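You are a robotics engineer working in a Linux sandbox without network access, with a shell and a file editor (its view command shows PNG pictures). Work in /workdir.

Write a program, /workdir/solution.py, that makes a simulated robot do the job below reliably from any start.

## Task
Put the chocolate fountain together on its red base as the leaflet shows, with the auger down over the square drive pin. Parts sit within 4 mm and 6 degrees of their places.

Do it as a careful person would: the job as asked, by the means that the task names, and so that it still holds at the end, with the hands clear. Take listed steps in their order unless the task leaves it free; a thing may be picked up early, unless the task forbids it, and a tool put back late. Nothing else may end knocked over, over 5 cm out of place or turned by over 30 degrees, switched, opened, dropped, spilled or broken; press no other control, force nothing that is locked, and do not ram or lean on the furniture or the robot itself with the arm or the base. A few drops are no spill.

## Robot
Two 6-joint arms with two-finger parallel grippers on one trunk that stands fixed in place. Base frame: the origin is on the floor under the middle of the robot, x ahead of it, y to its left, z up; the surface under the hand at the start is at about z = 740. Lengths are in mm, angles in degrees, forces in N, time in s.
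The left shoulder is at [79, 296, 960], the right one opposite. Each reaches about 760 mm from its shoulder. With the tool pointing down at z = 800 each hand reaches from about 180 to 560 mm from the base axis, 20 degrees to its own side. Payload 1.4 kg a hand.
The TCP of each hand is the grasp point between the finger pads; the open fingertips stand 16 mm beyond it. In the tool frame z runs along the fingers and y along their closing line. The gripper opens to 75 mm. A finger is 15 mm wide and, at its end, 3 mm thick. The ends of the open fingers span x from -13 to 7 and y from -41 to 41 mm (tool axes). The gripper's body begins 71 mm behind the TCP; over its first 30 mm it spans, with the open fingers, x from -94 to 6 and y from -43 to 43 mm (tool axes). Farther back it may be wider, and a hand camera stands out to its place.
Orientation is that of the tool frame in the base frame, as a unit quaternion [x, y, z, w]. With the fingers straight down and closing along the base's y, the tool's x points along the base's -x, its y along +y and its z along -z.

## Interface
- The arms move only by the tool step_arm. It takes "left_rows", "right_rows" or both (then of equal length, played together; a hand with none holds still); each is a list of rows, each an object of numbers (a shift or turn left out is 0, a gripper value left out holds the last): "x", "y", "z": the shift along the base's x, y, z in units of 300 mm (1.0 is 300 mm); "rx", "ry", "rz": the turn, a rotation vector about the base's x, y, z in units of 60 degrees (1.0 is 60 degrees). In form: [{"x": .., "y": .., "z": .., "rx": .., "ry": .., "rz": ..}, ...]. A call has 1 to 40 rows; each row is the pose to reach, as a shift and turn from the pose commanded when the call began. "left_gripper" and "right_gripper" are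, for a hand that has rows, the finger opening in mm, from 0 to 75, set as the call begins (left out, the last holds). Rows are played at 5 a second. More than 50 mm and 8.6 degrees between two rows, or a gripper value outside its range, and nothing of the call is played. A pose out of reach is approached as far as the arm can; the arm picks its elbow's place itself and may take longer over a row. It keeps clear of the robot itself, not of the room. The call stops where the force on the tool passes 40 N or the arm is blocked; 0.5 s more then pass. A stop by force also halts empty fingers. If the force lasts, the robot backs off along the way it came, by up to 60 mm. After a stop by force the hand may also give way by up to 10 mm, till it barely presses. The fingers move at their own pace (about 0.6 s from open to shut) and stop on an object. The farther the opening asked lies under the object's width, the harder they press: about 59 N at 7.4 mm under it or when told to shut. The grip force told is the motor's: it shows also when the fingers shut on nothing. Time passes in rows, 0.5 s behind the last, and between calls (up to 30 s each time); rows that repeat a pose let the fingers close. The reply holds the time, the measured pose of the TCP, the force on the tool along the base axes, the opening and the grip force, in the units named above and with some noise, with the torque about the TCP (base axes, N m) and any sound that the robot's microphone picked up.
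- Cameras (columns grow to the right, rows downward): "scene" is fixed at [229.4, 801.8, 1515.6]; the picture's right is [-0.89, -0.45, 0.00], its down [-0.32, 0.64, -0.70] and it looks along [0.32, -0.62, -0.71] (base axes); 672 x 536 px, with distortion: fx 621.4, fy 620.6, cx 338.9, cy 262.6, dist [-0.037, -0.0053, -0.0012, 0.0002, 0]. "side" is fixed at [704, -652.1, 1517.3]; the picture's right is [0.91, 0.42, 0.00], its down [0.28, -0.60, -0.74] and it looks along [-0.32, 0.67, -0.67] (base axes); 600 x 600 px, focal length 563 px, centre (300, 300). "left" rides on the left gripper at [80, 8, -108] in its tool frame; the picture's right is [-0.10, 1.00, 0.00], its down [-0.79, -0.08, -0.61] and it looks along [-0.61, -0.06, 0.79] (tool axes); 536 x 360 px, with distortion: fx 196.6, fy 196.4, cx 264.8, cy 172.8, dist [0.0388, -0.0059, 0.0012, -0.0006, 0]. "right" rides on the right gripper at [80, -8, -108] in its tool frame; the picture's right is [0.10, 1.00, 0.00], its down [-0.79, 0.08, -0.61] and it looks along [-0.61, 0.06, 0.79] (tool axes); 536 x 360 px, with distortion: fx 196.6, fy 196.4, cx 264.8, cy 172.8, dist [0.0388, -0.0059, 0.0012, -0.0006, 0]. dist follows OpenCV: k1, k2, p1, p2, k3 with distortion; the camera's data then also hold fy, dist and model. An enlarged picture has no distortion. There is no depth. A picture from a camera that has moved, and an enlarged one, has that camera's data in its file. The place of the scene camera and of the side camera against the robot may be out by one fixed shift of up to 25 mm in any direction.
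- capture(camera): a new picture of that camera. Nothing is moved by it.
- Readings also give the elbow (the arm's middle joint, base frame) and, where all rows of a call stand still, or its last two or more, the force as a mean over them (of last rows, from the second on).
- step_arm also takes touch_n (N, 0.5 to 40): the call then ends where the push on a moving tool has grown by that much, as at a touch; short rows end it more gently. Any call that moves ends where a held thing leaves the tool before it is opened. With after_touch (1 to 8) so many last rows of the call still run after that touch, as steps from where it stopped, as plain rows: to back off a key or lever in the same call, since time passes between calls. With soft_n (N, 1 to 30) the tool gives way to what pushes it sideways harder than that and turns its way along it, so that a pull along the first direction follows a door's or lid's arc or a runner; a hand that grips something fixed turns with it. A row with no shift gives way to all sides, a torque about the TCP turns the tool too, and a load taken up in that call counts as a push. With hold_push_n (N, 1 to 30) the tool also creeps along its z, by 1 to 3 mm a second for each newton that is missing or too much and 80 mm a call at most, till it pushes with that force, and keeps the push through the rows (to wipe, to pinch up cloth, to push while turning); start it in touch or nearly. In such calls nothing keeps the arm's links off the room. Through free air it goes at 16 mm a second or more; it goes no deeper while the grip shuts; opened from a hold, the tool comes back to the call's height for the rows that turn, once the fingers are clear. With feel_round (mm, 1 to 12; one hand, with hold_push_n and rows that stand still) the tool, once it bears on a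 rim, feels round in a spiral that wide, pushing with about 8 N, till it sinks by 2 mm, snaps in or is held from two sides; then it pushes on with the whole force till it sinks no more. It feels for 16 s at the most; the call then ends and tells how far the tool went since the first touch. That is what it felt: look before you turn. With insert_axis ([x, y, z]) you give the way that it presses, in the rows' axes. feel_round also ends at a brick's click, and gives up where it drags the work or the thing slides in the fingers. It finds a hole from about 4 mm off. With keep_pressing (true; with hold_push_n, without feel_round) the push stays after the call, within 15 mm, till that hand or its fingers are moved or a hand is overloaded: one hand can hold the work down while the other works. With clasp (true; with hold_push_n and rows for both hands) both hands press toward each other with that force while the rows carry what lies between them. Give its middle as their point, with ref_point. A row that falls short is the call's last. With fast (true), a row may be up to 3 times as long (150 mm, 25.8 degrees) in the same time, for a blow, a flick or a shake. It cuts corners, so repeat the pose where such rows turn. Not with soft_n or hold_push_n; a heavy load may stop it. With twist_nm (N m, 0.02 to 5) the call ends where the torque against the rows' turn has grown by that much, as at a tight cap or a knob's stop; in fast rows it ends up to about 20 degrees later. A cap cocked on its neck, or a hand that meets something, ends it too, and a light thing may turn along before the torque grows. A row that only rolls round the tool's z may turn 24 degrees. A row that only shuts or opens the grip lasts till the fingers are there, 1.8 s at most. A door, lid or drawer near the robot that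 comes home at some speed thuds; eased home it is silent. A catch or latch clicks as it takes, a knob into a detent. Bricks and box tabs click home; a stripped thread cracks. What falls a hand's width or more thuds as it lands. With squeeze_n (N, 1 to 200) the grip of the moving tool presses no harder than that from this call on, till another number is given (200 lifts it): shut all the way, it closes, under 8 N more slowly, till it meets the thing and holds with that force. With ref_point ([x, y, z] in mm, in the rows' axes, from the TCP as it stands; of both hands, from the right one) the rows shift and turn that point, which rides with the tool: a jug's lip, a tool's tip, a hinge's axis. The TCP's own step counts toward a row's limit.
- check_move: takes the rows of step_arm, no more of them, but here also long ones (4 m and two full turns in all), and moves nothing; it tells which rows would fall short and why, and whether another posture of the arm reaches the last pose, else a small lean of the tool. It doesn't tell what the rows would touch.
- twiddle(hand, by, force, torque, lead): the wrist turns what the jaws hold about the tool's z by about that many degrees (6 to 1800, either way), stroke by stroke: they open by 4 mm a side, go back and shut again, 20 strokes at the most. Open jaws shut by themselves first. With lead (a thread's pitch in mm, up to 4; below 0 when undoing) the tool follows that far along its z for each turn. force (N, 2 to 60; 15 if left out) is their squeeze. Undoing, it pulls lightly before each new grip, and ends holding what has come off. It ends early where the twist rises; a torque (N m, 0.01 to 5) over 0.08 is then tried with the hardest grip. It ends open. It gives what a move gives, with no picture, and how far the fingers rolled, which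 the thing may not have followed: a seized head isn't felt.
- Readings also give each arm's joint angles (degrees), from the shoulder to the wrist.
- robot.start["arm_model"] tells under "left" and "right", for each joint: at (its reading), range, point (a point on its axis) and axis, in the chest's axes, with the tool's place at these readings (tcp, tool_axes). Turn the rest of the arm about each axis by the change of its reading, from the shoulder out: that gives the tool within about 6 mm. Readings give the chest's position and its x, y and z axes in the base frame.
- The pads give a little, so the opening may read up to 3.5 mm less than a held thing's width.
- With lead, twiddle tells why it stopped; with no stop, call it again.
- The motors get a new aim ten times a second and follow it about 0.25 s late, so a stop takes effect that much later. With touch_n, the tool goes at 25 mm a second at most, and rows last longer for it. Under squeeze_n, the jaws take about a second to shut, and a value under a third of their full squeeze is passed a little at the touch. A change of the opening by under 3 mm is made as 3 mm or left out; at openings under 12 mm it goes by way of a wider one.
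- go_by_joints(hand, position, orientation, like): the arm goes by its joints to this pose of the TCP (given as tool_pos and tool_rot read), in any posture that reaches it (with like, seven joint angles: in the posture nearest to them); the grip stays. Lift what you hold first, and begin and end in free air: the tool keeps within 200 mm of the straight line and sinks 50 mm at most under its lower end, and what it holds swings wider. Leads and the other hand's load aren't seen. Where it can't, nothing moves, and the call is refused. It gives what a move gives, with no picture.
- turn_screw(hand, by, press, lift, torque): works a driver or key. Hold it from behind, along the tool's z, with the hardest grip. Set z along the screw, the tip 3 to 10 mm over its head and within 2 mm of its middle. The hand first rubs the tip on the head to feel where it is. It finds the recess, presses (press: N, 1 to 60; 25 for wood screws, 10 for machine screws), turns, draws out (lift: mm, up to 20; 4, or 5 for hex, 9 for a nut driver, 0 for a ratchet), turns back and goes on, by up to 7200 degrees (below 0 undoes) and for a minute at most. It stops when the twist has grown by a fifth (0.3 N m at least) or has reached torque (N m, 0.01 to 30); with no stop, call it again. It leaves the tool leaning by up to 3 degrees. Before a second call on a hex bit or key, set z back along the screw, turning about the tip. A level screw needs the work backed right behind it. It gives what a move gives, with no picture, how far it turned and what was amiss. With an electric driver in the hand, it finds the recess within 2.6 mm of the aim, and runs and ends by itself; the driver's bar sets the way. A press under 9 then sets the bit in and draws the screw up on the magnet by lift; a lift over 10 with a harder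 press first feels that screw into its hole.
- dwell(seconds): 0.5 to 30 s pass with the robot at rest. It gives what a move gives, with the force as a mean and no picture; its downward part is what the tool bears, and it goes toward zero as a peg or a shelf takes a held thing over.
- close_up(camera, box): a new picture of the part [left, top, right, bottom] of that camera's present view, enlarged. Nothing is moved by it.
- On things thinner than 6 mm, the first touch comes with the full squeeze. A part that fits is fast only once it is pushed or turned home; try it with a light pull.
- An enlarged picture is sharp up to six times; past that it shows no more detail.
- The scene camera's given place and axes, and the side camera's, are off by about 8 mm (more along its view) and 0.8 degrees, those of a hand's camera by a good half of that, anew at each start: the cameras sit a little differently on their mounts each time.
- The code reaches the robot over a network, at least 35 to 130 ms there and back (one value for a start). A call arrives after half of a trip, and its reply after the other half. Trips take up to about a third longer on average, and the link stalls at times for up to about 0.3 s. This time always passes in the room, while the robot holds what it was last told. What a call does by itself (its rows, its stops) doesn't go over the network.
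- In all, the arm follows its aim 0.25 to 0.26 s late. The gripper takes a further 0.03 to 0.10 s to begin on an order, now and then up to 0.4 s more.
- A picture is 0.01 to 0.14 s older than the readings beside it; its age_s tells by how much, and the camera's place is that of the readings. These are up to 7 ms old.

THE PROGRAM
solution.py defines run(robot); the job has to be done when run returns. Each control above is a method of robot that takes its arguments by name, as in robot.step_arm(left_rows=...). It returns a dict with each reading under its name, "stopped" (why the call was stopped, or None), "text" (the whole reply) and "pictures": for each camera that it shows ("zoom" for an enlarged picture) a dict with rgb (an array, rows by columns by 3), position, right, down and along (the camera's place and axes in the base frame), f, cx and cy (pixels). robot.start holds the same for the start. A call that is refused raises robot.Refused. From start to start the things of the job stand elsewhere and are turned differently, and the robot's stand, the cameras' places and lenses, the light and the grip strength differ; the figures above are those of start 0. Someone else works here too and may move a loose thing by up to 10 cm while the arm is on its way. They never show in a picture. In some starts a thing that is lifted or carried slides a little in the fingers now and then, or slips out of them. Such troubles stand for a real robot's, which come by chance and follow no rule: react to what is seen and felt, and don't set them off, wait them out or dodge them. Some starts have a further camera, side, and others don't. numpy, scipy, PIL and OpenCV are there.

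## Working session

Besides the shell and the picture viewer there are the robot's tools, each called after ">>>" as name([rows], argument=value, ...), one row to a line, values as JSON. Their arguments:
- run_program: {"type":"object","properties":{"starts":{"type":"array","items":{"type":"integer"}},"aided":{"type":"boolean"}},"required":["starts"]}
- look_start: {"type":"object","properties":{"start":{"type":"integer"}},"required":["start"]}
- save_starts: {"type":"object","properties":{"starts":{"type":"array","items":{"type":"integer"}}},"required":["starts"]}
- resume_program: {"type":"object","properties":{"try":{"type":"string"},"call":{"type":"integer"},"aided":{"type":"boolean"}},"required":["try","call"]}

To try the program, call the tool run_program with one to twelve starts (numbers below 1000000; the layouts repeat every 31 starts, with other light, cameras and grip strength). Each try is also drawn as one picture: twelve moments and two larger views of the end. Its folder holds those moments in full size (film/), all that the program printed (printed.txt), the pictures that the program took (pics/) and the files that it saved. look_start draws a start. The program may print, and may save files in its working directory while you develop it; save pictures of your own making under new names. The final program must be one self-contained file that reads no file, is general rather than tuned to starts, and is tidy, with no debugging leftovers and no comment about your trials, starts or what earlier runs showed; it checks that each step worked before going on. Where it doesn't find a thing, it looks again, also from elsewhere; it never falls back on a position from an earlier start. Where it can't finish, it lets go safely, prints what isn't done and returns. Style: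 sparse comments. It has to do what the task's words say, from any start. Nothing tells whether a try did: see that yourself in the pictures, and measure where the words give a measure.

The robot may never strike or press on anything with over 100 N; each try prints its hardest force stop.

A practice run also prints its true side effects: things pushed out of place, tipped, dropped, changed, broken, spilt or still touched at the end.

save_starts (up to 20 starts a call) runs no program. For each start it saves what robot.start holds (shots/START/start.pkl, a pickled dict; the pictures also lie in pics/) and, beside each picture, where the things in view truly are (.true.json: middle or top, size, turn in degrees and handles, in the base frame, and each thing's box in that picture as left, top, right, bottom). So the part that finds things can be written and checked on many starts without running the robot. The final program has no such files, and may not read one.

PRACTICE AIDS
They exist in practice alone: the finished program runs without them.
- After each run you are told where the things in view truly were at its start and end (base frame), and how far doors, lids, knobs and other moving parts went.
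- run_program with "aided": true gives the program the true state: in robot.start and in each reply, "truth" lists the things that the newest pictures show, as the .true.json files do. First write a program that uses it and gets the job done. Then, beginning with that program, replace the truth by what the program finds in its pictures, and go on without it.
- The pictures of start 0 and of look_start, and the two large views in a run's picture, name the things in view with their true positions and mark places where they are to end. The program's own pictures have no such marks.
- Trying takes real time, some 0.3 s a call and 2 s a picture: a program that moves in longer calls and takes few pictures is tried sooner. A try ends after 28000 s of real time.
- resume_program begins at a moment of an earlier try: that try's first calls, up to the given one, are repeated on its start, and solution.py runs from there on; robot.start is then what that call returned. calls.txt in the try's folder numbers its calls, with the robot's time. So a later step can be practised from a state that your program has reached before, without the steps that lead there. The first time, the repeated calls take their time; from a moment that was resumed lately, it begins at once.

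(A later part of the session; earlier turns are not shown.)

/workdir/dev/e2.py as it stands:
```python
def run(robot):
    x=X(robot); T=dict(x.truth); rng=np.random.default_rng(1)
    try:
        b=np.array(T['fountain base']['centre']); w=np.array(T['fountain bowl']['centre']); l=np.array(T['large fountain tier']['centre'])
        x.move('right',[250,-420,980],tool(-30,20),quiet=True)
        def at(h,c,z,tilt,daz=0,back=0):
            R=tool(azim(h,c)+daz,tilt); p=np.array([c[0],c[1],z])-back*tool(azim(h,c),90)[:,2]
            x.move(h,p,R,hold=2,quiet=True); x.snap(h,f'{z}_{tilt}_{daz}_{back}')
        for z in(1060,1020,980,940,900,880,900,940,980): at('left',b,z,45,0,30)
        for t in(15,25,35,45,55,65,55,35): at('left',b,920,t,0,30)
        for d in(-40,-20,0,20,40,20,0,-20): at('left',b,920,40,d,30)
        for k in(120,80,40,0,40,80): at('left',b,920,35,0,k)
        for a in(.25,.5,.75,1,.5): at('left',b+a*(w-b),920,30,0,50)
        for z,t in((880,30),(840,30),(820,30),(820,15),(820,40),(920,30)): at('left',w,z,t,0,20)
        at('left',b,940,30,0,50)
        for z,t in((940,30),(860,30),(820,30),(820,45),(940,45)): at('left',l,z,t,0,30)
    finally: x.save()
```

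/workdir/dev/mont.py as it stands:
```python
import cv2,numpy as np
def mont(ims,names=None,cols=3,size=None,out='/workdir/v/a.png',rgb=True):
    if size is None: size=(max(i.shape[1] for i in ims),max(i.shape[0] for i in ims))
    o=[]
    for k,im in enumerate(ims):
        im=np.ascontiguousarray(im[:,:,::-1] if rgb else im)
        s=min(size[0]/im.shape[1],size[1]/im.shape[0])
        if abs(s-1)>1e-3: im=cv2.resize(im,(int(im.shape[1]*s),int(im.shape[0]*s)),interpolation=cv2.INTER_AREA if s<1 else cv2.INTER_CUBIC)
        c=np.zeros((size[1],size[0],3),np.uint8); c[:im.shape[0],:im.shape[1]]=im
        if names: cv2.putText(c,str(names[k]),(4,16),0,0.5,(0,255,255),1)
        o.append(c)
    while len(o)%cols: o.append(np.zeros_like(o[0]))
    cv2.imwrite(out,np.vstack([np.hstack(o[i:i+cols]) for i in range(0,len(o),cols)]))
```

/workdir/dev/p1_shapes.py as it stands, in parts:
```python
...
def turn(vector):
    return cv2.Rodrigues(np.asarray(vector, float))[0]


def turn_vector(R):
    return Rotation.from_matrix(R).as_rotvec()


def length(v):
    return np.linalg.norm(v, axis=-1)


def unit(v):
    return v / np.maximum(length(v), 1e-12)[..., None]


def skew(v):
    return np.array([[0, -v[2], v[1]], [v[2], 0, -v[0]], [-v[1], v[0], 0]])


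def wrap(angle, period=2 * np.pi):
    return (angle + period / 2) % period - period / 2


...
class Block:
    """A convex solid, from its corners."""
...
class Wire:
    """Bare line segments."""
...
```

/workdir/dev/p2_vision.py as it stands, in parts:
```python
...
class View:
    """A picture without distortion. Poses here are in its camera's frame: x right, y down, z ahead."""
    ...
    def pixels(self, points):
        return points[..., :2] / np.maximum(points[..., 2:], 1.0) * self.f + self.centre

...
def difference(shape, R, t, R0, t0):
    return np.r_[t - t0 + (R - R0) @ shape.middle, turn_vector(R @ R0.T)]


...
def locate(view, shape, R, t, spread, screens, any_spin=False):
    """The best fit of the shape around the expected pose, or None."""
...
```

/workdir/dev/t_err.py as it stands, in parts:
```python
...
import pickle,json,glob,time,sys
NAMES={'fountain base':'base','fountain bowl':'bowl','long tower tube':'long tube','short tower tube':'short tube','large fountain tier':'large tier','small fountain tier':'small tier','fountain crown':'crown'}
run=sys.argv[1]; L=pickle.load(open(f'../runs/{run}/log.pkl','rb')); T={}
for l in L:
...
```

View /workdir/v/a.png

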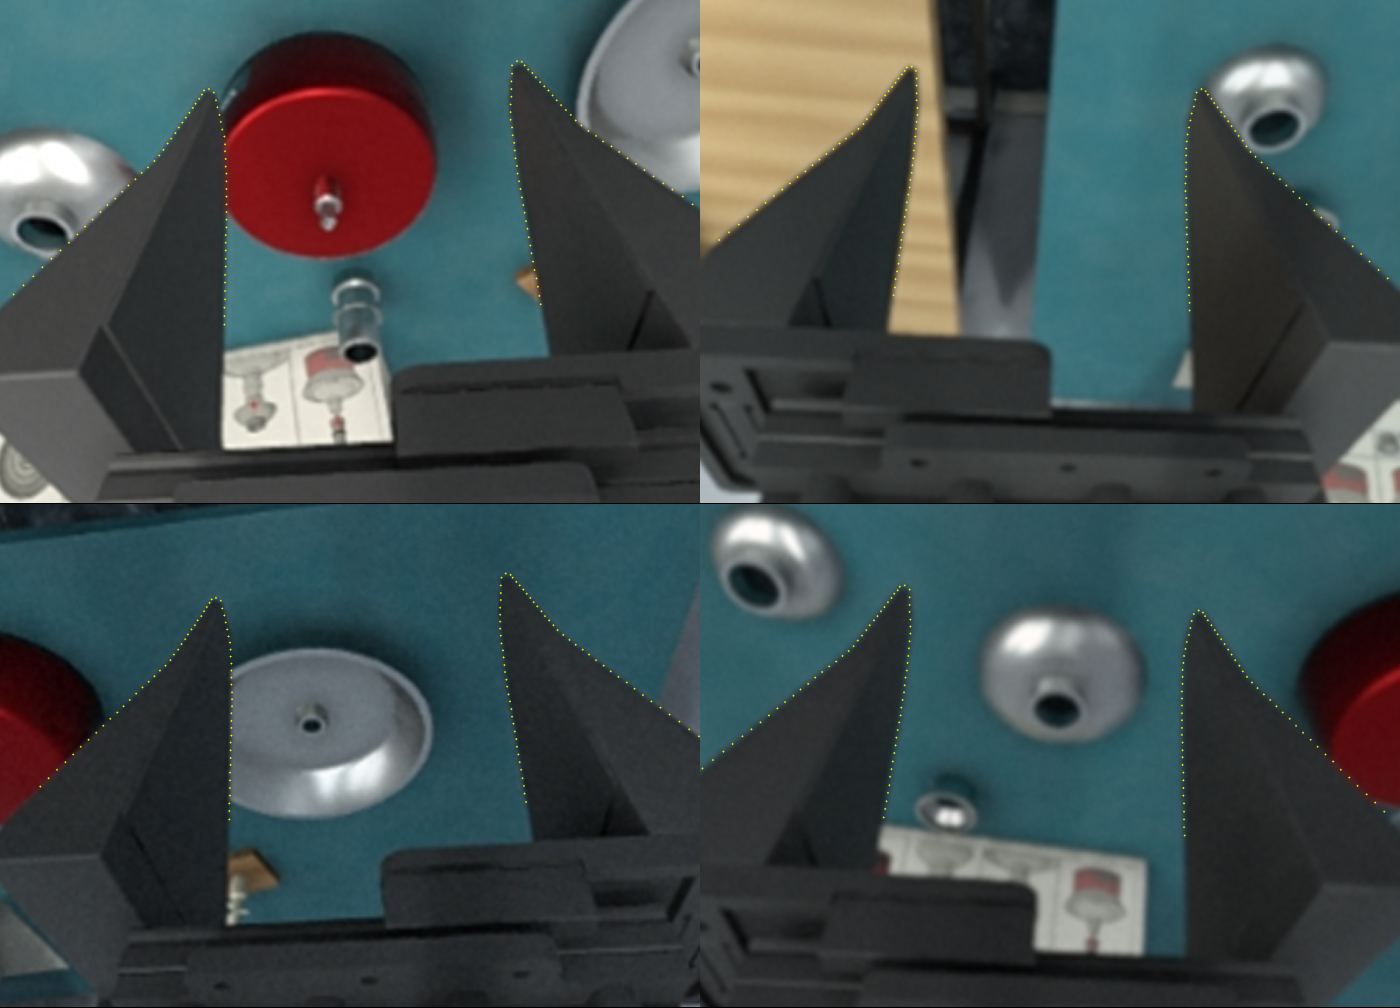

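```bash
cd /workdir/dev; python3 - <<'EOF'
import pickle,numpy as np,json
st=pickle.load(open('../shots/0/start.pkl','rb'))
for h in('left','right'):
    m=st['arm_model'][h]
    print(h, json.dumps(m,default=lambda a:np.round(a,3).tolist())[:1500])
p=st['pictures']['left']; print({k:(v if k!='rgb' else v.shape) for k,v in p.items()})
print([k for k in st if k not in('pictures',)])
L=pickle.load(open('../runs/005_start0/log.pkl','rb'))
print([t for t in L[0]['truth'] if 'leaf' in t['name'] or 'base' in t['name'] or 'auger' in t['name']])
import glob
for s in range(40):
    for f in glob.glob(f'../shots/{s}/pics/*.true.json'):
        for t in json.load(open(f))['things']:
            if 'leaf' in t['name']: print(s,f[-18:],t)
EOF
cat > t.py <<'EOF'
import pickle
from mont import mont
L=pickle.load(open('../runs/004_start0/log.pkl','rb'))
mont([L[i]['pic']['rgb'] for i in(4,22,23,32,33,17)],cols=3,size=(500,500))
EOF
python3 t.py
```

```text
left {"at": [12.92, 8.97, 0.0, 93.74, 77.16, 90.34, 13.11], "range": [[-148.0, 173.0], [-88.0, 118.0], [0.0, 0.0], [2.0, 175.0], [-88.0, 88.0], [2.0, 178.0], [-118.0, 118.0]], "point": [[60.0, 300.0, -40.9], [79.5, 295.5, 0.0], [79.5, 295.5, 0.0], [119.6, 286.3, 260.8], [365.4, 229.9, 265.4], [404.1, 221.1, 191.5], [365.7, 230.1, 156.1]], "axis": [[0.0, 0.0, -1.0], [0.2236, 0.9747, 0.0], [0.0, 0.0, 0.0], [0.2236, 0.9747, 0.0], [0.2236, 0.9747, 0.0], [0.9747, -0.2236, 0.0023], [-0.0035, -0.0053, 1.0]], "slides": [false, false, false, false, false, false, false], "tcp": [322.2, 230.6, 24.9], "tool_axes": [[-1.0, -0.0032, -0.0036], [-0.0033, 1.0, 0.0053], [0.0035, 0.0053, -1.0]]}
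right {"at": [-24.24, 5.28, 0.0, 98.33, 76.0, 90.81, -24.03], "range": [[-148.0, 173.0], [-88.0, 118.0], [0.0, 0.0], [2.0, 175.0], [-88.0, 88.0], [2.0, 178.0], [-118.0, 118.0]], "point": [[60.0, -300.0, -40.9], [78.2, -308.2, 0.0], [78.2, -308.2, 0.0], [100.4, -318.2, 262.9], [330.4, -421.7, 263.5], [366.9, -438.2, 189.8], [330.9, -422.5, 154.2]], "axis": [[0.0, 0.0, 1.0], [0.4105, 0.9119, 0.0], [0.0, 0.0, 0.0], [0.4105, 0.9119, 0.0], [0.4105, 0.9119, 0.0], [-0.9118, 0.4105, -0.0067], [0.0003, -0.0157, -0.9999]], "slides": [false, false, false, false, false, false, false], "tcp": [286.9, -424.4, 23.2], "tool_axes": [[-1.0, 0.0036, -0.0003], [0.0037, 0.9999, -0.0157], [0.0003, -0.0157, -0.9999]]}
{'position': array([ 242.3,  238.8, 1092. ]), 'right': array([0.0957, 0.9954, 0.0045]), 'down': array([ 0.7854, -0.0783,  0.6139]), 'along': array([ 0.6115, -0.0553, -0.7894]), 'f': 196.6, 'cx': 264.8, 'cy': 172.8, 'fy': 196.4, 'dist': array([ 0.0388, -0.0059,  0.0012, -0.0006,  0.    ]), 'model': 'radial', 'age_s': 0.021, 'rgb': (360, 536, 3)}
['stopped', 'text', 'time_s', 'left_tool_pos', 'left_tool_rot', 'left_ft_force', 'left_moment', 'left_opening', 'left_grip_force', 'left_joint angles', 'left_elbow', 'right_tool_pos', 'right_tool_rot', 'right_ft_force', 'right_moment', 'right_opening', 'right_grip_force', 'right_joint angles', 'right_elbow', 'chest position', 'chest axes', 'arm_model']
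[{'name': 'fountain base', 'centre': [478.0, 195.0, 795.0], 'size': [160.0, 162.0, 110.0], 'yaw': -37.0, 'tilt': 0, 'foot_top_z': [740.0, 850.0]}, {'name': 'fountain auger', 'centre': [699.0, 378.0, 825.0], 'size': [26.0, 26.0, 146.0], 'yaw': -59.0, 'tilt': 0, 'foot_top_z': [752.0, 898.0]}]
7 000_side.true.json {'name': 'fountain leaflet', 'centre': [679.0, 4.0, 873.0], 'size': [420.0, 193.0, 265.0], 'yaw': -86.0, 'tilt': 0, 'foot_top_z': [740.0, 1005.0], 'box': [253, 70, 512, 239]}
7 00_scene.true.json {'name': 'fountain leaflet', 'centre': [679.0, 4.0, 873.0], 'size': [420.0, 193.0, 265.0], 'yaw': -86.0, 'tilt': 0, 'foot_top_z': [740.0, 1005.0], 'box': [56, 46, 248, 326]}
7 00_right.true.json {'name': 'fountain leaflet', 'centre': [679.0, 4.0, 873.0], 'size': [420.0, 193.0, 265.0], 'yaw': -86.0, 'tilt': 0, 'foot_top_z': [740.0, 1005.0], 'box': [141, 209, 326, 363]}
7 000_left.true.json {'name': 'fountain leaflet', 'centre': [679.0, 4.0, 873.0], 'size': [420.0, 193.0, 265.0], 'yaw': -86.0, 'tilt': 0, 'foot_top_z': [740.0, 1005.0], 'box': [14, 210, 230, 367]}
38 000_side.true.json {'name': 'fountain leaflet', 'centre': [679.0, 4.0, 873.0], 'size': [420.0, 193.0, 265.0], 'yaw': -86.0, 'tilt': 0, 'foot_top_z': [740.0, 1005.0], 'box': [218, 20, 447, 234]}
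38 00_scene.true.json {'name': 'fountain leaflet', 'centre': [679.0, 4.0, 873.0], 'size': [420.0, 193.0, 265.0], 'yaw': -86.0, 'tilt': 0, 'foot_top_z': [740.0, 1005.0], 'box': [304, 304, 579, 544]}
38 00_right.true.json {'name': 'fountain leaflet', 'centre': [679.0, 4.0, 873.0], 'size': [420.0, 193.0, 265.0], 'yaw': -86.0, 'tilt': 0, 'foot_top_z': [740.0, 1005.0], 'box': [143, 207, 356, 363]}
38 000_left.true.json {'name': 'fountain leaflet', 'centre': [679.0, 4.0, 873.0], 'size': [420.0, 193.0, 265.0], 'yaw': -86.0, 'tilt': 0, 'foot_top_z': [740.0, 1005.0], 'box': [65, 201, 255, 353]}
```

View /workdir/v/a.png

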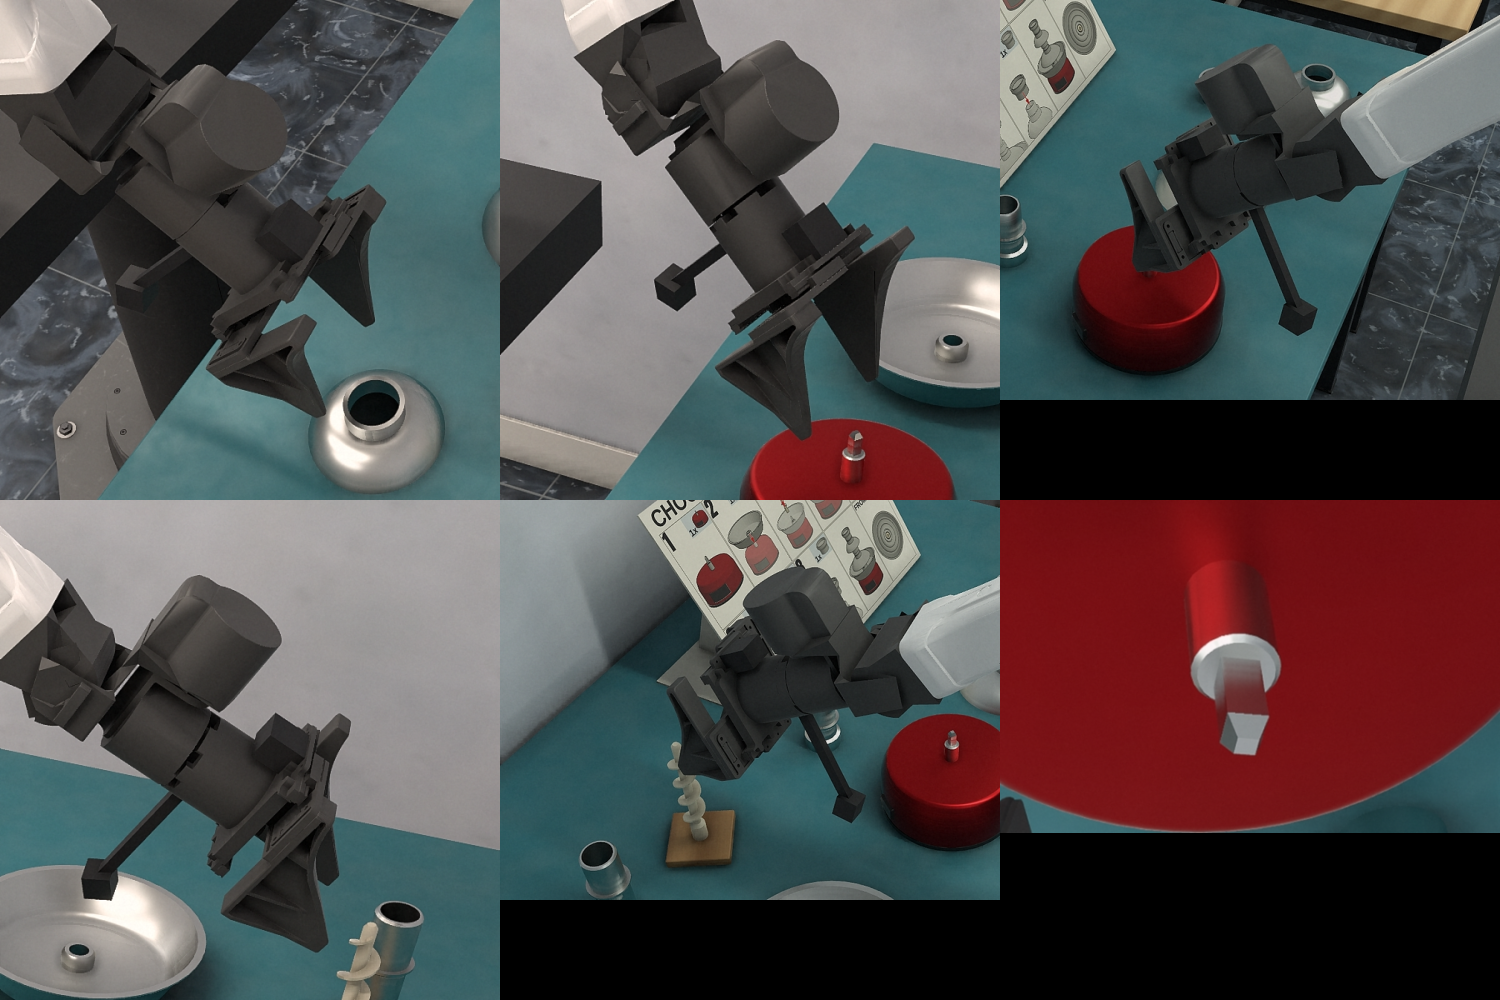

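```bash
cd /workdir/dev; cat > p3_robot.py <<'EOF'


# ---------------------------------------------------------------- the arms

HANDS = ('left', 'right')
SIDE = {'left': 1, 'right': -1}
MOUNT = {hand: np.array([60.0, 300.0 * SIDE[hand], 960.0]) for hand in HANDS}
WRIST = np.array([-44.0, 0.0, -166.5])
UPPER_ARM, FOREARM, WRIST_LINK = 264.0, 252.2, 73.9
JOINT_LIMITS = np.array([(-125, 125), (-60, 118), (34, 175), (-88, 88), (-88, 88), (-118, 118)]) * DEG
WIDE_OPEN = 75.0

FINGER_EDGE = np.array([(-39, 1.4, -24), (-17.6, 0.3, 2.7), (-7.6, 0.1, 12.5), (-3, 0, 15.2), (6.5, 0.3, 16),
                        (6.5, 2.5, 16), (6, 2.8, 15.4), (6.2, 7.5, -11.2), (6.8, 22.5, -47.6)])
FINGER_ROOT = np.array([(7, 22.5, -60), (7, 0, -60), (-62, 0, -50), (-62, 10, -60)])
FINGER_BALLS = np.array([(0, 1.5, 9, 7.5), (-4, 3, -4, 11), (-2, 7, -22, 10), (-20, 4, -18, 12), (-2, 12, -44, 13),
                         (-25, 7, -42, 15), (-48, 5, -46, 14), (-72, 5, -56, 12)])
PALM = Block(box((-94, 6), (-48, 48), (-101, -60)))
PALM_BALLS = np.array([(x, y, -78, 19) for x in (-11, -44, -77) for y in (-30, 0, 30)]
                      + [(-44, 0, z, 34) for z in (-105, -135, -165)] + [(-85, 0, -95, 20)])
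CAMERA_BALLS = np.array([(x, 0, -132 + x / 7, 9) for x in range(0, 75, 14)] + [(87, 8, -118, 20)])


def frame(R=np.eye(3), t=0.0):
    T = np.zeros(np.broadcast_shapes(np.shape(R)[:-2], np.shape(t)[:-1]) + (4, 4))
    T[..., :3, :3], T[..., :3, 3], T[..., 3, 3] = R, t, 1
    return T


def split(T):
    return T[..., :3, :3], T[..., :3, 3]


def moved(T, shift):
    return frame(T[..., :3, :3], T[..., :3, 3] + shift)


def carry(T, points):
    return points @ np.swapaxes(T[..., :3, :3], -1, -2) + T[..., None, :3, 3]


def carry_balls(T, balls):
    centres = carry(T, balls[..., :3])
    return np.concatenate([centres, np.broadcast_to(balls[..., 3:], centres.shape[:-1] + (1,))], -1)


def dot(a, b):
    return (a * b).sum(-1)


def aim(bearing, tilt):
    """Tool axes with the fingers tilted from straight down towards the bearing and closing level."""
    bearing, tilt = np.broadcast_arrays(bearing, tilt)
    y = np.stack([-np.sin(bearing), np.cos(bearing), 0 * bearing], -1)
    z = np.stack([np.sin(tilt) * np.cos(bearing), np.sin(tilt) * np.sin(bearing), -np.cos(tilt)], -1)
    return np.stack([np.cross(y, z), y, z], -1)


def bearing_from(origin, points):
    return np.arctan2(points[..., 1] - origin[1], points[..., 0] - origin[0])


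def on_both_fingers(points, opening):
    return [(points + np.eye(points.shape[1])[1] * opening / 2) * np.r_[1, side, 1, 1][:points.shape[1]]
            for side in (1, -1)]


def finger_wire(opening):
    return Wire([pair for edge in on_both_fingers(FINGER_EDGE, opening) for pair in zip(edge, edge[1:])])


def hand_blocks(opening):
    pieces = (FINGER_EDGE[1:-1], np.vstack([FINGER_EDGE[[0, 1, -2]], (6.5, 0, -11)]),
              np.vstack([FINGER_EDGE[[0, -2, -1]], (6.5, 0, -11), FINGER_ROOT]))
    return [Block(corners) for piece in pieces for corners in on_both_fingers(piece, opening)] + [PALM]


class Posture:
    """The elbow-up posture of an arm for one tool pose or many."""

    def __init__(self, hand, T):
        self.hand, self.T = hand, T
        R, tcp = split(T)
        self.wrist = tcp + R @ WRIST
        out = unit((self.wrist - MOUNT[hand]) * [1, 1, 0])
        self.side = np.cross(UP, out)
        swing = dot(R[..., 2], self.side)
        link = unit(R[..., 2] - swing[..., None] * self.side)
        self.hinge = np.cross(self.side, link)
        self.shoulder, self.knuckle = MOUNT[hand] + 20 * out, self.wrist - WRIST_LINK * link

        def lean(v):
            return np.arctan2(dot(v, out), v[..., 2])

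        far = length(self.knuckle - self.shoulder)
        upper = lean(self.knuckle - self.shoulder) - np.arccos(
            np.clip((UPPER_ARM ** 2 + far ** 2 - FOREARM ** 2) / (2 * UPPER_ARM * far), -1, 1))
        self.elbow = self.shoulder + UPPER_ARM * (np.sin(upper)[..., None] * out + np.cos(upper)[..., None] * UP)
        bend = wrap(lean(self.knuckle - self.elbow) - upper) + 13.76 * DEG
        self.angles = np.stack([bearing_from(MOUNT[hand], self.wrist), upper, bend, wrap(lean(link) - upper - bend),
                                np.arcsin(np.clip(swing, -1, 1)),
                                np.arctan2(dot(self.hinge, R[..., 1]), dot(self.hinge, R[..., 0]))], -1)
        self.slack = np.minimum(self.angles - JOINT_LIMITS[:, 0], JOINT_LIMITS[:, 1] - self.angles).min(-1)
        self.slack = np.where(length((self.wrist - MOUNT[hand])[..., :2]) < 110, -1, self.slack)

    def screws(self):
        """Shift and turn of the tool, along its own axes, per turn of each joint."""
        R, tcp = split(self.T)
        axes = np.array([UP, self.side, self.side, self.side, self.hinge, R[:, 2]])
        points = np.array([MOUNT[self.hand], self.shoulder, self.elbow, self.knuckle, self.wrist, self.wrist])
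        return np.hstack([np.cross(axes, tcp - points) @ R, axes @ R]).T

    def arm_balls(self):
        balls = [(self.wrist - along * self.hinge, 36) for along in (48, 72)]
        balls += [(self.knuckle + share * (self.wrist - self.knuckle), 42) for share in (0, 0.5)]
        for a, b in ((self.shoulder, self.elbow), (self.elbow, self.knuckle)):
            balls += [(a + share * (b - a), 47) for share in np.arange(6) / 6]
        return np.stack([np.concatenate([c, np.full(c.shape[:-1] + (1,), r)], -1) for c, r in balls], -2)

    def body_balls(self):
        hand = np.vstack([PALM_BALLS, CAMERA_BALLS * [1, SIDE[self.hand], 1, 1]])
        return np.concatenate([carry_balls(self.T, hand), self.arm_balls()], -2)

    def finger_balls(self, opening):
        return carry_balls(self.T, np.vstack(on_both_fingers(FINGER_BALLS, opening)))
EOF
cat > t.py <<'EOF'
for f in('p1_shapes','p2_vision','p3_robot'): exec(open(f+'.py').read())
import pickle
from mont import mont
L=pickle.load(open('../runs/005_start0/log.pkl','rb'))
for l in L[::8]+L[17:22]:
    r=l['read']; T=frame(Rotation.from_quat(r['left_tool_rot']).as_matrix(),r['left_tool_pos']); P=Posture('left',T)
    print((P.angles/DEG).round(1),r['left_joint angles'],(P.elbow-r['left_elbow']).round(1))
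L=pickle.load(open('../runs/004_start0/log.pkl','rb')); ims=[]
st=pickle.load(open('../shots/0/start.pkl','rb'))
for pic,r in [(L[i]['pic'],L[i]['read']) for i in(4,22,23,32,33)]+[(st['pictures']['side'],st)]:
    v=View(pic); im=v.rgb.copy()
    for h in HANDS:
        T=frame(Rotation.from_quat(r[h+'_tool_rot']).as_matrix(),r[h+'_tool_pos']); P=Posture(h,T)
        for b in np.vstack([P.body_balls(),P.finger_balls(r[h+'_opening'])]):
            c=(b[:3]-v.p)@v.R
            if c[2]>50: cv2.circle(im,tuple(v.pixels(c).round().astype(int)),int(b[3]*v.f/c[2]),(255,255,0),1)
    ims.append(im)
mont(ims,cols=3,size=(500,500))
EOF
python3 t.py
```

```text
[-14.1  -1.2  96.5  40.    0.2  -0.1] [14.1, -1.1, 0.0, 96.5, 40.0, 90.1, -0.1] [0.3 0.4 0.1]
[-1.410e+01 -9.000e-01  1.148e+02  2.170e+01  0.000e+00 -1.000e-01] [14.2, -0.9, 0.0, 114.9, 21.7, 90.1, -0.1] [0.4 0.  0.1]
[-1.400e+01  8.300e+00  1.135e+02  2.300e+01  0.000e+00 -1.000e-01] [14.0, 8.3, 0.0, 113.7, 22.8, 90.1, -0.1] [ 0.4 -0.3  0.2]
[ -9.9   6.8 117.3  18.3 -15.2 -18.9] [9.9, 6.8, 0.0, 117.3, 18.4, 74.7, -18.9] [0.4 0.2 0.3]
[ 4.60e+00  5.60e+00  1.15e+02  2.93e+01 -1.00e-01 -2.00e-01] [-4.6, 5.6, 0.0, 115.0, 29.3, 89.9, -0.1] [ 0.5 -0.4 -0.3]
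[ 2.230e+01  2.390e+01  1.221e+02 -5.600e+00 -1.000e-01 -1.000e-01] [-22.4, 23.9, 0.0, 122.2, -5.7, 89.8, -0.2] [0.5 0.2 0.3]
[ -6.4  11.2 110.7  28.6 -28.3 -40.1] [6.4, 11.3, 0.0, 110.7, 28.7, 61.7, -40.1] [ 0. -0. -0.]
[ -9.5   7.1 117.1  18.7 -15.8 -19.2] [9.5, 7.1, 0.0, 117.1, 18.6, 74.2, -19.2] [ 0.1  0.4 -0. ]
[-13.8   5.3 119.7  15.2  -0.6  -0.4] [13.9, 5.3, 0.0, 119.7, 15.1, 89.5, -0.3] [ 0.1  0.4 -0.3]
[-18.1   6.4 117.6  18.2  14.8  18.6] [18.1, 6.4, 0.0, 117.6, 18.2, 104.9, 18.6] [-0.  -0.1  0.1]
[-21.7  10.9 111.   28.2  28.1  39.7] [21.7, 10.9, 0.0, 111.0, 28.2, 118.1, 39.7] [-0.1  0.2  0.2]
```

View /workdir/v/a.png

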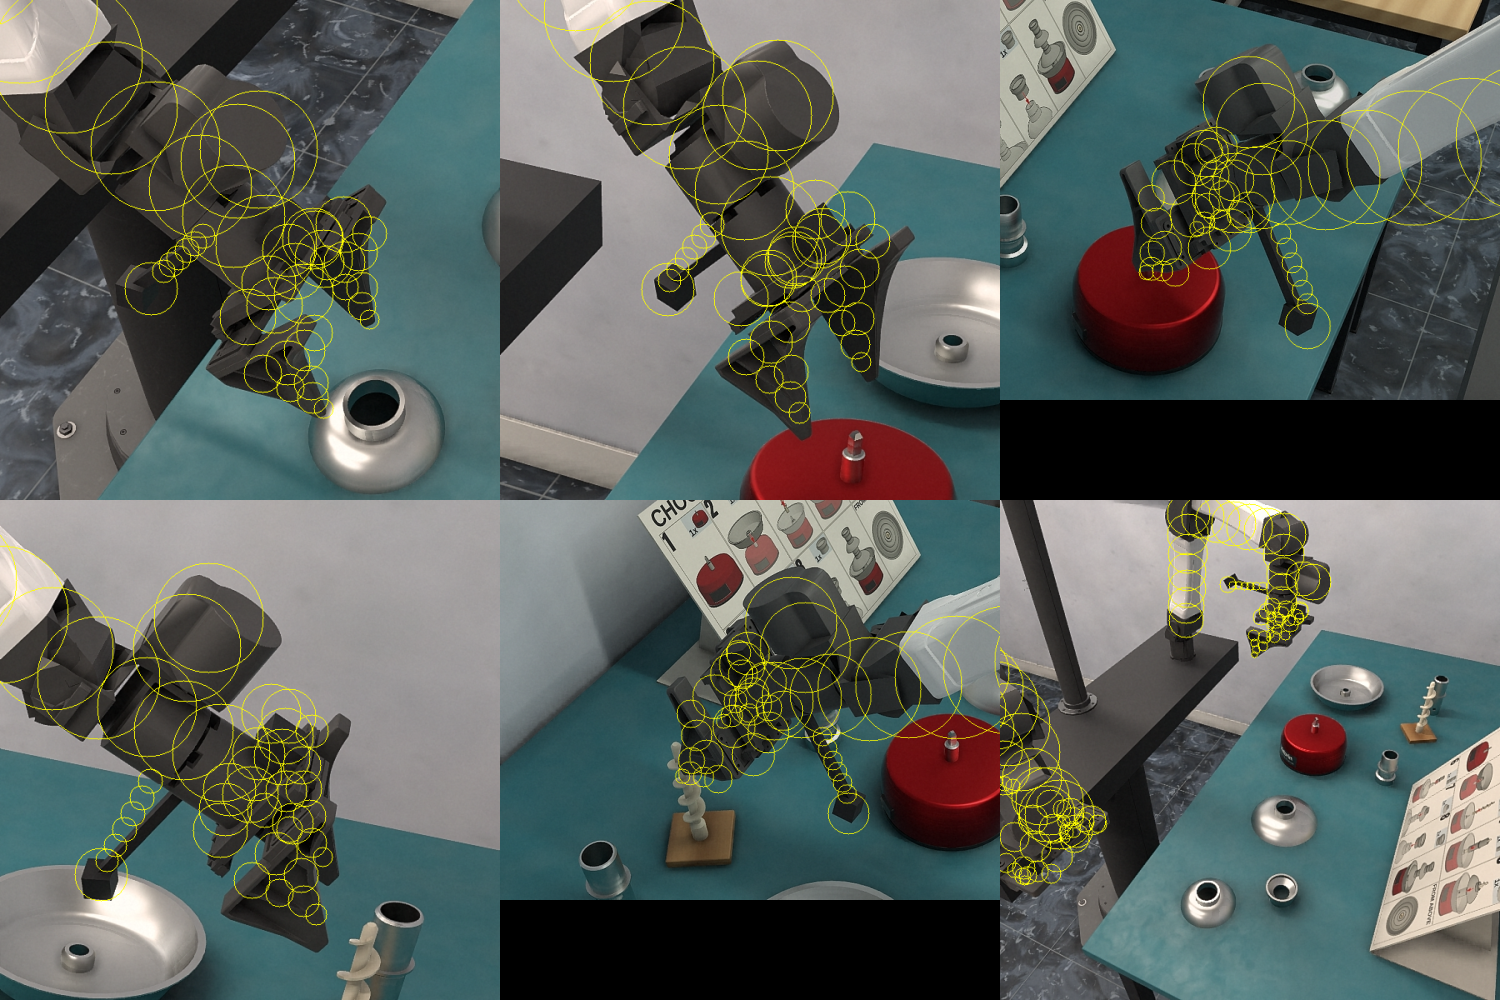

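```bash
cd /workdir/dev; cat > p4_belief.py <<'EOF'


# ---------------------------------------------------------------- the filter

def inverse(T):
    return np.linalg.inv(T)


def adjoint(T):
    R, t = split(T)
    return np.block([[R, skew(t) @ R], [0 * R, R]])


def doubt(shift, degrees):
    """A covariance from standard deviations of shift and turn."""
    return np.diag(np.r_[np.ones(3) * shift, np.ones(3) * degrees * DEG] ** 2)


class Belief:
    """A Kalman filter over a tree of frames. A frame's error is a shift and a turn along its own axes."""

    def __init__(self):
        self.parent, self.nominal, self.basis, self.slot = {}, {}, {}, {}
        self.x, self.P = np.zeros(0), np.zeros((0, 0))

    def put(self, name, parent, pose, spread):
        if name not in self.slot:
            self.slot[name] = slice(len(self.x), len(self.x) + 6)
            self.x, self.P = np.pad(self.x, (0, 6)), np.pad(self.P, (0, 6))
        slot = self.slot[name]
        self.parent[name], self.nominal[name], self.basis[name] = parent, pose, np.eye(6)
        self.x[slot] = self.P[slot] = self.P[:, slot] = 0
        self.loosen(name, spread)

    def loosen(self, name, spread):
        self.P[self.slot[name], self.slot[name]] += spread

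    def local(self, name):
        error = self.basis[name] @ self.x[self.slot[name]]
        return self.nominal[name] @ frame(turn(error[3:]), error[:3])

    def pose(self, name):
        return np.eye(4) if name is None else self.pose(self.parent[name]) @ self.local(name)

    def rates(self, name):
        rates = np.zeros((6, len(self.x)))
        while name is not None:
            rates[:, self.slot[name]] = adjoint(self.pose(name)) @ self.basis[name]
            name = self.parent[name]
        return rates

    def relative(self, viewer, name, point):
        """The frame as the viewer has it, and how a point of it shifts and turns with the state."""
        A, B = self.pose(viewer), self.pose(name)
        at = frame(A[:3, :3], B[:3, :3] @ point + B[:3, 3])
        return inverse(A) @ B, adjoint(inverse(at)) @ (self.rates(name) - self.rates(viewer))

    def expect(self, viewer, name, point):
        T, rates = self.relative(viewer, name, point)
        return T, rates @ self.P @ rates.T

    def fuse(self, camera, name, shape, fit, focal):
        middle = fit.R @ shape.middle + fit.t
        pixel = length(middle) / focal
        floor = doubt(0.12 + 0.15 * pixel, 0.15 + (0.06 + 0.15 * pixel) / shape.size / DEG)
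        floor[:3, :3] += np.outer(middle, middle) * (0.001 + (0.1 + 0.2 * pixel) / shape.size) ** 2
        soften = np.linalg.inv(np.eye(6) + fit.information @ floor)
        firmness, start = soften @ fit.information, self.x.copy()
        for _ in range(3):
            T, rates = self.relative(camera, name, shape.middle)
            pull = soften @ fit.pull + firmness @ (difference(shape, fit.R, fit.t, *split(T)) + rates @ (self.x - start))
            gain = self.P @ rates.T @ np.linalg.inv(np.eye(6) + firmness @ rates @ self.P @ rates.T)
            self.x = start + gain @ pull
        self.P = self.P - gain @ firmness @ rates @ self.P
        self.P = (self.P + self.P.T) / 2
EOF
sed -i 's/^FINGER_ROOT.*/FINGER_ROOT = np.array([(7, 22.5, -62), (7, 0, -62), (-62, 0, -50), (-90, 0, -62), (-90, 12, -66)])/' p3_robot.py
cat > t_kf.py <<'EOF'
for f in('p1_shapes','p2_vision','p3_robot','p4_belief'): exec(open(f+'.py').read())
import pickle,sys,os
np.set_printoptions(precision=1,suppress=True,linewidth=170)
NAMES={'fountain base':'base','fountain bowl':'bowl','long tower tube':'long tube','short tower tube':'short tube','large fountain tier':'large tier','small fountain tier':'small tier','fountain crown':'crown'}
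def setup(run,par):
    L=pickle.load(open(f'../runs/{run}/log.pkl','rb')); B=Belief(); T={}
    for l in L:
        for t in l['truth']:
            if t['name'] in NAMES: T[NAMES[t['name']]]=np.array(t['centre'][:2]+[740.])
    for n in T: B.put(n,None,frame(t=T[n]),doubt([.5,.5,.2],[.1,.1,0]))
    r=L[0]['read']; T0=frame(Rotation.from_quat(r['left_tool_rot']).as_matrix(),r['left_tool_pos']); v=View(L[0]['pic'])
    mount=np.mean([inverse(frame(Rotation.from_quat(l['read']['left_tool_rot']).as_matrix(),l['read']['left_tool_pos']))@frame(np.array([l['pic'][k] for k in('right','down','along')]).T,l['pic']['position']) for l in L],0)
    u,_,vt=np.linalg.svd(mount[:3,:3]); mount[:3,:3]=u@vt
    B.put('stand',None,frame(t=MOUNT['left']),doubt(par['stand'],.3)); B.put('joints','stand',np.eye(4),np.diag(np.array(par['j'])*DEG)**2)
    B.put('left','joints',np.eye(4),doubt(par['tp'],par['ta'])); B.put('cam','left',mount,doubt(4,.5))
    return L,B,T,mount
def go(run,par,cache,verbose=False):
    L,B,T,mount=cache.setdefault(('L',run),None) or setup(run,par)
    order=list(range(len(L))); order=order[25:]+order[:25]; prev=None; inn=[]; nll=0
    for k in order:
        l=L[k]; Tr=frame(np.array([l['pic'][q] for q in('right','down','along')]).T,l['pic']['position'])@inverse(mount); u,_,vt=np.linalg.svd(Tr[:3,:3]); Tr[:3,:3]=u@vt
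        B.nominal['joints']=moved(Tr,-MOUNT['left']); B.basis['joints']=Posture('left',Tr).screws(); d=0
        if prev is not None:
            d=length(Tr[:3,3]-prev[:3,3])+3*length(turn_vector(Tr[:3,:3]@prev[:3,:3].T))/DEG
            B.loosen('left',doubt(par['p0'],par['a0'])+doubt(par['p'],par['a'])*d/100)
        prev=Tr; before=B.pose('left'); _,S=B.expect(None,'left',np.zeros(3)); used=[]
        if (run,k) not in cache:
            v=View(l['pic']); fits=[]
            if k==order[0]:
                w=finger_wire(75); Tp,Sp=B.expect('cam','left',w.middle); f=locate(v,w,*split(Tp),Sp,[]); B.fuse('cam','left',w,f,v.f); fits.append(('left',w,f))
            Tc=inverse(B.pose('cam')); scr=[(b,*split(Tc@B.pose('left'))) for b in hand_blocks(75)]
            for n in sorted(T,key=lambda n:length(T[n]-Tr[:3,3])/SHAPES[n].size**.7)[:5]:
                sh=SHAPES[n]; Tp,Sp=B.expect('cam',n,sh.middle); f=locate(v,sh,*split(Tp),Sp,scr+[(SHAPES[m],*split(Tc@B.pose(m))) for m in T if m!=n])
                if f is None or f.support<.45 or f.count<40: continue
                B.fuse('cam',n,sh,f,v.f); fits.append((n,sh,f)); used.append(f'{n[:2]}{f.support*100:.0f}/{f.strain:.1f}')
            cache[(run,k)]=fits
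        else:
            for n,sh,f in cache[(run,k)]: B.fuse('cam',n,sh,f,196)
        after=B.pose('left'); e=np.r_[after[:3,3]-before[:3,3],turn_vector(after[:3,:3]@before[:3,:3].T)/DEG]
        if k!=order[0] and cache[(run,k)]: inn.append(e)
        if verbose: print(l['name'].ljust(14),f'{d:4.0f}',e[:3],(e[3:]*10).round().astype(int),*used)
    if verbose: print({n:(B.x[B.slot[n]]/np.r_[1,1,1,DEG,DEG,DEG] if n!='joints' else B.x[B.slot[n]]/DEG) for n in('stand','joints','left','cam')})
    return np.sqrt((np.array(inn)**2).mean(0))
par=dict(stand=5,j=[1,1,1,2,2,2],tp=6,ta=2.5,p0=.25,a0=.05,p=.8,a=.2); cache={}
for run in('005_start0','005_start12'): print(go(run,par,cache,run[-1]=='2').round(2).tolist())
for ch in(dict(j=[0]*6,stand=0),dict(j=[.5,.5,.5,1,1,1]),dict(j=[2,2,2,4,4,4]),dict(stand=0),dict(stand=12),dict(p=.4,a=.1),dict(p=1.6,a=.4),dict(p=.4),dict(a=.1)):
    print(ch,[go(run,{**par,**ch},cache).round(2).tolist() for run in('005_start0','005_start12')])
EOF
time python3 t_kf.py
```

```text
[0.39, 0.78, 0.81, 0.12, 0.08, 0.1]
920_35_0_120      0 [-2.5  0.3  7.4] [ -6 -27  26] ba72/1.4 bo67/2.8 la78/2.7 sh70/0.7 lo74/0.8
920_35_0_80      37 [-0.4 -0.4 -0. ] [0 1 0] ba74/1.7 bo70/2.1 la79/1.0 sh67/0.3 lo70/0.7
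920_35_0_40      40 [-0.4 -0.5 -0.1] [0 0 0] ba79/1.2 bo87/1.6 la81/0.7 sh65/0.5 lo71/0.7
920_35_0_0       42 [-0.2 -0.7 -0.2] [0 0 0] ba79/1.1 bo87/1.0 la74/0.7 sh70/0.9 lo72/1.0
920_35_0_40      40 [-0.1 -0.4  0.4] [ 0  0 -1] ba79/1.2 bo89/1.1 la81/0.5 sh66/0.4 lo70/0.8
920_35_0_80      40 [0.3 0.8 0.3] [0 0 1] ba75/1.7 bo72/1.7 la82/0.7 sh62/0.6 lo73/0.4
920_30_0_50      76 [ 0.3  0.2 -1.3] [-1  0 -1] ba76/0.8 bo70/3.2 la78/0.4 sh63/0.3 lo72/0.4
920_30_0_50      73 [ 0.5  0.8 -1.1] [-1  0  0] bo76/4.2 ba80/1.7 la68/0.5 lo70/0.6 sh66/0.2
920_30_0_50      72 [ 0.1  0.5 -0.7] [-1  0  0] bo82/3.4 ba69/1.3 lo70/0.4 sh62/0.6
920_30_0_50      72 [-0.1  0.4 -0.9] [-2 -1  0] bo82/2.8 ba66/1.2 lo71/0.4 sh63/1.0
920_30_0_50     143 [-0.1  1.4  0.6] [1 0 1] bo78/2.3 ba77/1.9 la69/0.5 lo68/0.7 sh62/0.1
880_30_0_20     161 [ 0.6 -1.1 -0.4] [-2 -1  0] bo84/1.7 ba53/0.5 lo71/0.4 sh69/1.4
840_30_0_20      37 [ 0.5  0.3 -0.1] [0 0 0] bo79/1.2 ba53/1.2 lo69/0.9 sh64/1.4
820_30_0_20      21 [0.3 0.5 0.7] [0 0 1] bo81/1.9 ba48/0.5 lo64/0.9 sh63/0.9
820_15_0_20      46 [ 0.1 -0.6 -2.3] [ 0  0 -1] bo82/2.9 ba55/1.4 lo74/0.5 sh68/1.2
820_40_0_20      75 [-0.7 -0.1  2.1] [0 1 0] bo80/2.0 ba52/0.9 lo75/1.0 sh65/0.6
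920_30_0_20     127 [-1.4  0.1 -0.7] [-2  1 -1] bo80/1.7 ba72/0.6 lo67/0.2 sh69/1.7
940_30_0_50     299 [-0.7  0.8  2. ] [4 0 2] ba76/1.9 bo88/1.7 la78/0.6 sh65/0.2 lo67/0.6
940_30_0_30     257 [ 0.  -1.9 -3. ] [ 5 -2  2] la63/1.0 sh69/0.8 sm69/2.6
860_30_0_30      79 [ 1.1  0.6 -0.1] [1 1 0] la68/1.3 sh73/0.6 cr63/0.9
820_30_0_30      40 [-0.4 -1.6 -0. ] [ 0  0 -1] la71/2.4 ba61/1.1 sh64/1.3 cr62/0.6
820_45_0_30      48 [0.2 0.7 0.1] [ 1  0 -1] la81/1.7 sh62/0.6 cr57/0.3
940_45_0_30     120 [-0.9 -0.2  0.1] [1 0 0] la80/0.9 sh70/0.7 sm78/0.6
1060_45_0_30    287 [-0.6 -0.8  0.6] [-1  0  0] sh63/0.7 lo73/0.7
1020_45_0_30     40 [-0.2 -0.2  0.4] [ 0 -1  0] sh67/0.8 lo64/0.5
980_45_0_30      39 [-0.7  0.6  0.8] [-1 -1 -1] la60/1.2 sh66/0.5 lo67/0.6
940_45_0_30      41 [0.2 0.8 0.6] [0 0 0] ba83/1.0 la74/1.0 sh63/0.6 lo71/0.6
900_45_0_30      39 [ 0.1  0.2 -0.1] [0 0 0] ba82/0.2 bo89/1.1 la75/0.4 sh62/0.2 lo73/1.1
880_45_0_30      22 [ 0.2  0.1 -0.2] [0 0 0] ba82/0.5 bo81/1.3 la85/0.5 sh60/0.1 lo69/0.9
900_45_0_30      17 [-0.1 -0.2 -0. ] [0 0 0] ba76/0.8 bo86/1.2 la75/0.4 sh63/0.2 lo73/0.7
940_45_0_30      41 [-0.2 -0.   0.1] [0 0 0] ba84/0.7 la71/0.6 sh67/0.3 lo68/0.5
980_45_0_30      41 [ 0.   0.1 -0. ] [0 0 1] ba84/0.2 la66/0.8 sh69/0.5 lo65/0.3
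920_15_0_30     147 [ 0.4  1.1 -1.3] [-2  0  3] ba72/1.0 bo77/2.9 la67/0.7 sh59/0.1 lo68/0.6
920_25_0_30      32 [-0.2  0.1  0.2] [0 0 0] ba75/0.9 bo86/1.5 la70/0.7 sh64/0.5 lo67/0.5
920_35_0_30      31 [-0.1  0.1  0.4] [1 0 0] ba79/1.0 bo90/1.3 la79/0.6 sh64/0.2 lo70/0.8
920_45_0_30      31 [-0.3 -0.   0.2] [1 0 0] ba82/0.9 bo86/1.0 la75/0.4 sh67/0.2 lo70/0.8
920_55_0_30      31 [ 0.2 -0.5  0.1] [ 0  0 -1] ba79/1.1 la75/0.8 sh63/0.4 lo71/0.8
920_65_0_30      31 [ 0.1 -0.8  0.2] [ 0  0 -1] ba84/1.4 sh62/0.4 lo56/1.2
920_55_0_30      32 [ 0.1  0.7 -0.2] [1 0 1] ba80/1.5 la79/0.6 sh62/0.6 lo66/0.7
920_35_0_30      62 [-0.4  0.  -0.1] [-1  1  0] ba82/1.0 bo88/1.1 la75/0.5 sh68/0.3 lo70/0.9
920_40_-40_30   121 [-0.3  2.4 -1.7] [12  2 -1] ba78/1.4 la73/0.9 sh71/0.6
920_40_-20_30    62 [0.2 0.9 0.1] [0 0 2] ba80/1.3 la79/1.0 sh68/0.4
920_40_0_30      61 [ 0.  -0.1  0.3] [-2  0  0] ba81/1.0 bo88/1.0 la69/0.6 sh67/0.1 lo73/1.1
920_40_20_30     61 [ 0.  -0.2  0.1] [-1 -1 -1] ba81/0.9 bo65/1.5 la68/0.8 sh61/0.4 lo71/0.8
920_40_40_30     60 [ 0.2  0.5 -0. ] [-1  0 -1] ba78/1.1 bo54/3.6 sh68/0.5 lo64/0.5
920_40_20_30     61 [-0.6 -1.1  0.1] [-1  0 -2] ba82/2.0 bo67/1.3 la75/0.9 sh60/0.4 lo70/0.9
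920_40_0_30      61 [ 0.2 -0.2  0.1] [1 0 1] ba81/0.6 bo89/0.9 la76/1.0 sh68/0.3 lo71/0.9
920_40_-20_30    60 [ 0.2  0.4 -0.2] [ 1 -1  1] ba82/0.9 la78/0.9 sh66/0.2
{'stand': array([-11.2,   4.2,   0.8,  -0.3,  -0.8,  -0.1]), 'joints': array([-0.9,  0.5,  0.2, -2.6, -2.3, -1.2]), 'left': array([-0.4, -2.3, -0.8, -0. ,  0.3, -1.6]), 'cam': array([ 4.8,  0.2, -0.9, -0.3,  0.2,  0.3])}
[0.43, 0.75, 0.86, 0.22, 0.06, 0.09]
{'j': [0, 0, 0, 0, 0, 0], 'stand': 0} [[1.02, 1.61, 1.54, 0.31, 0.43, 0.15], [0.92, 1.08, 1.65, 0.44, 0.19, 0.12]]
{'j': [0.5, 0.5, 0.5, 1, 1, 1]} [[0.57, 0.89, 0.83, 0.11, 0.2, 0.1], [0.41, 0.98, 0.92, 0.31, 0.06, 0.09]]
{'j': [2, 2, 2, 4, 4, 4]} [[0.4, 0.74, 0.81, 0.12, 0.05, 0.1], [0.44, 0.67, 0.84, 0.18, 0.06, 0.09]]
{'stand': 0} [[0.72, 1.39, 1.07, 0.14, 0.13, 0.13], [0.89, 0.99, 1.49, 0.22, 0.09, 0.1]]
{'stand': 12} [[0.44, 0.72, 0.82, 0.12, 0.07, 0.09], [0.44, 0.75, 0.81, 0.22, 0.06, 0.09]]
{'p': 0.4, 'a': 0.1} [[0.34, 0.67, 0.65, 0.09, 0.06, 0.08], [0.38, 0.69, 0.71, 0.2, 0.07, 0.08]]
{'p': 1.6, 'a': 0.4} [[0.51, 1.05, 0.98, 0.14, 0.11, 0.12], [0.59, 0.86, 1.06, 0.25, 0.08, 0.11]]
{'p': 0.4} [[0.36, 0.61, 0.68, 0.13, 0.1, 0.11], [0.37, 0.64, 0.74, 0.23, 0.08, 0.1]]
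{'a': 0.1} [[0.39, 0.85, 0.77, 0.08, 0.06, 0.07], [0.43, 0.8, 0.83, 0.2, 0.05, 0.07]]
real	0m15.073s
user	0m15.045s
sys	0m0.447s
```

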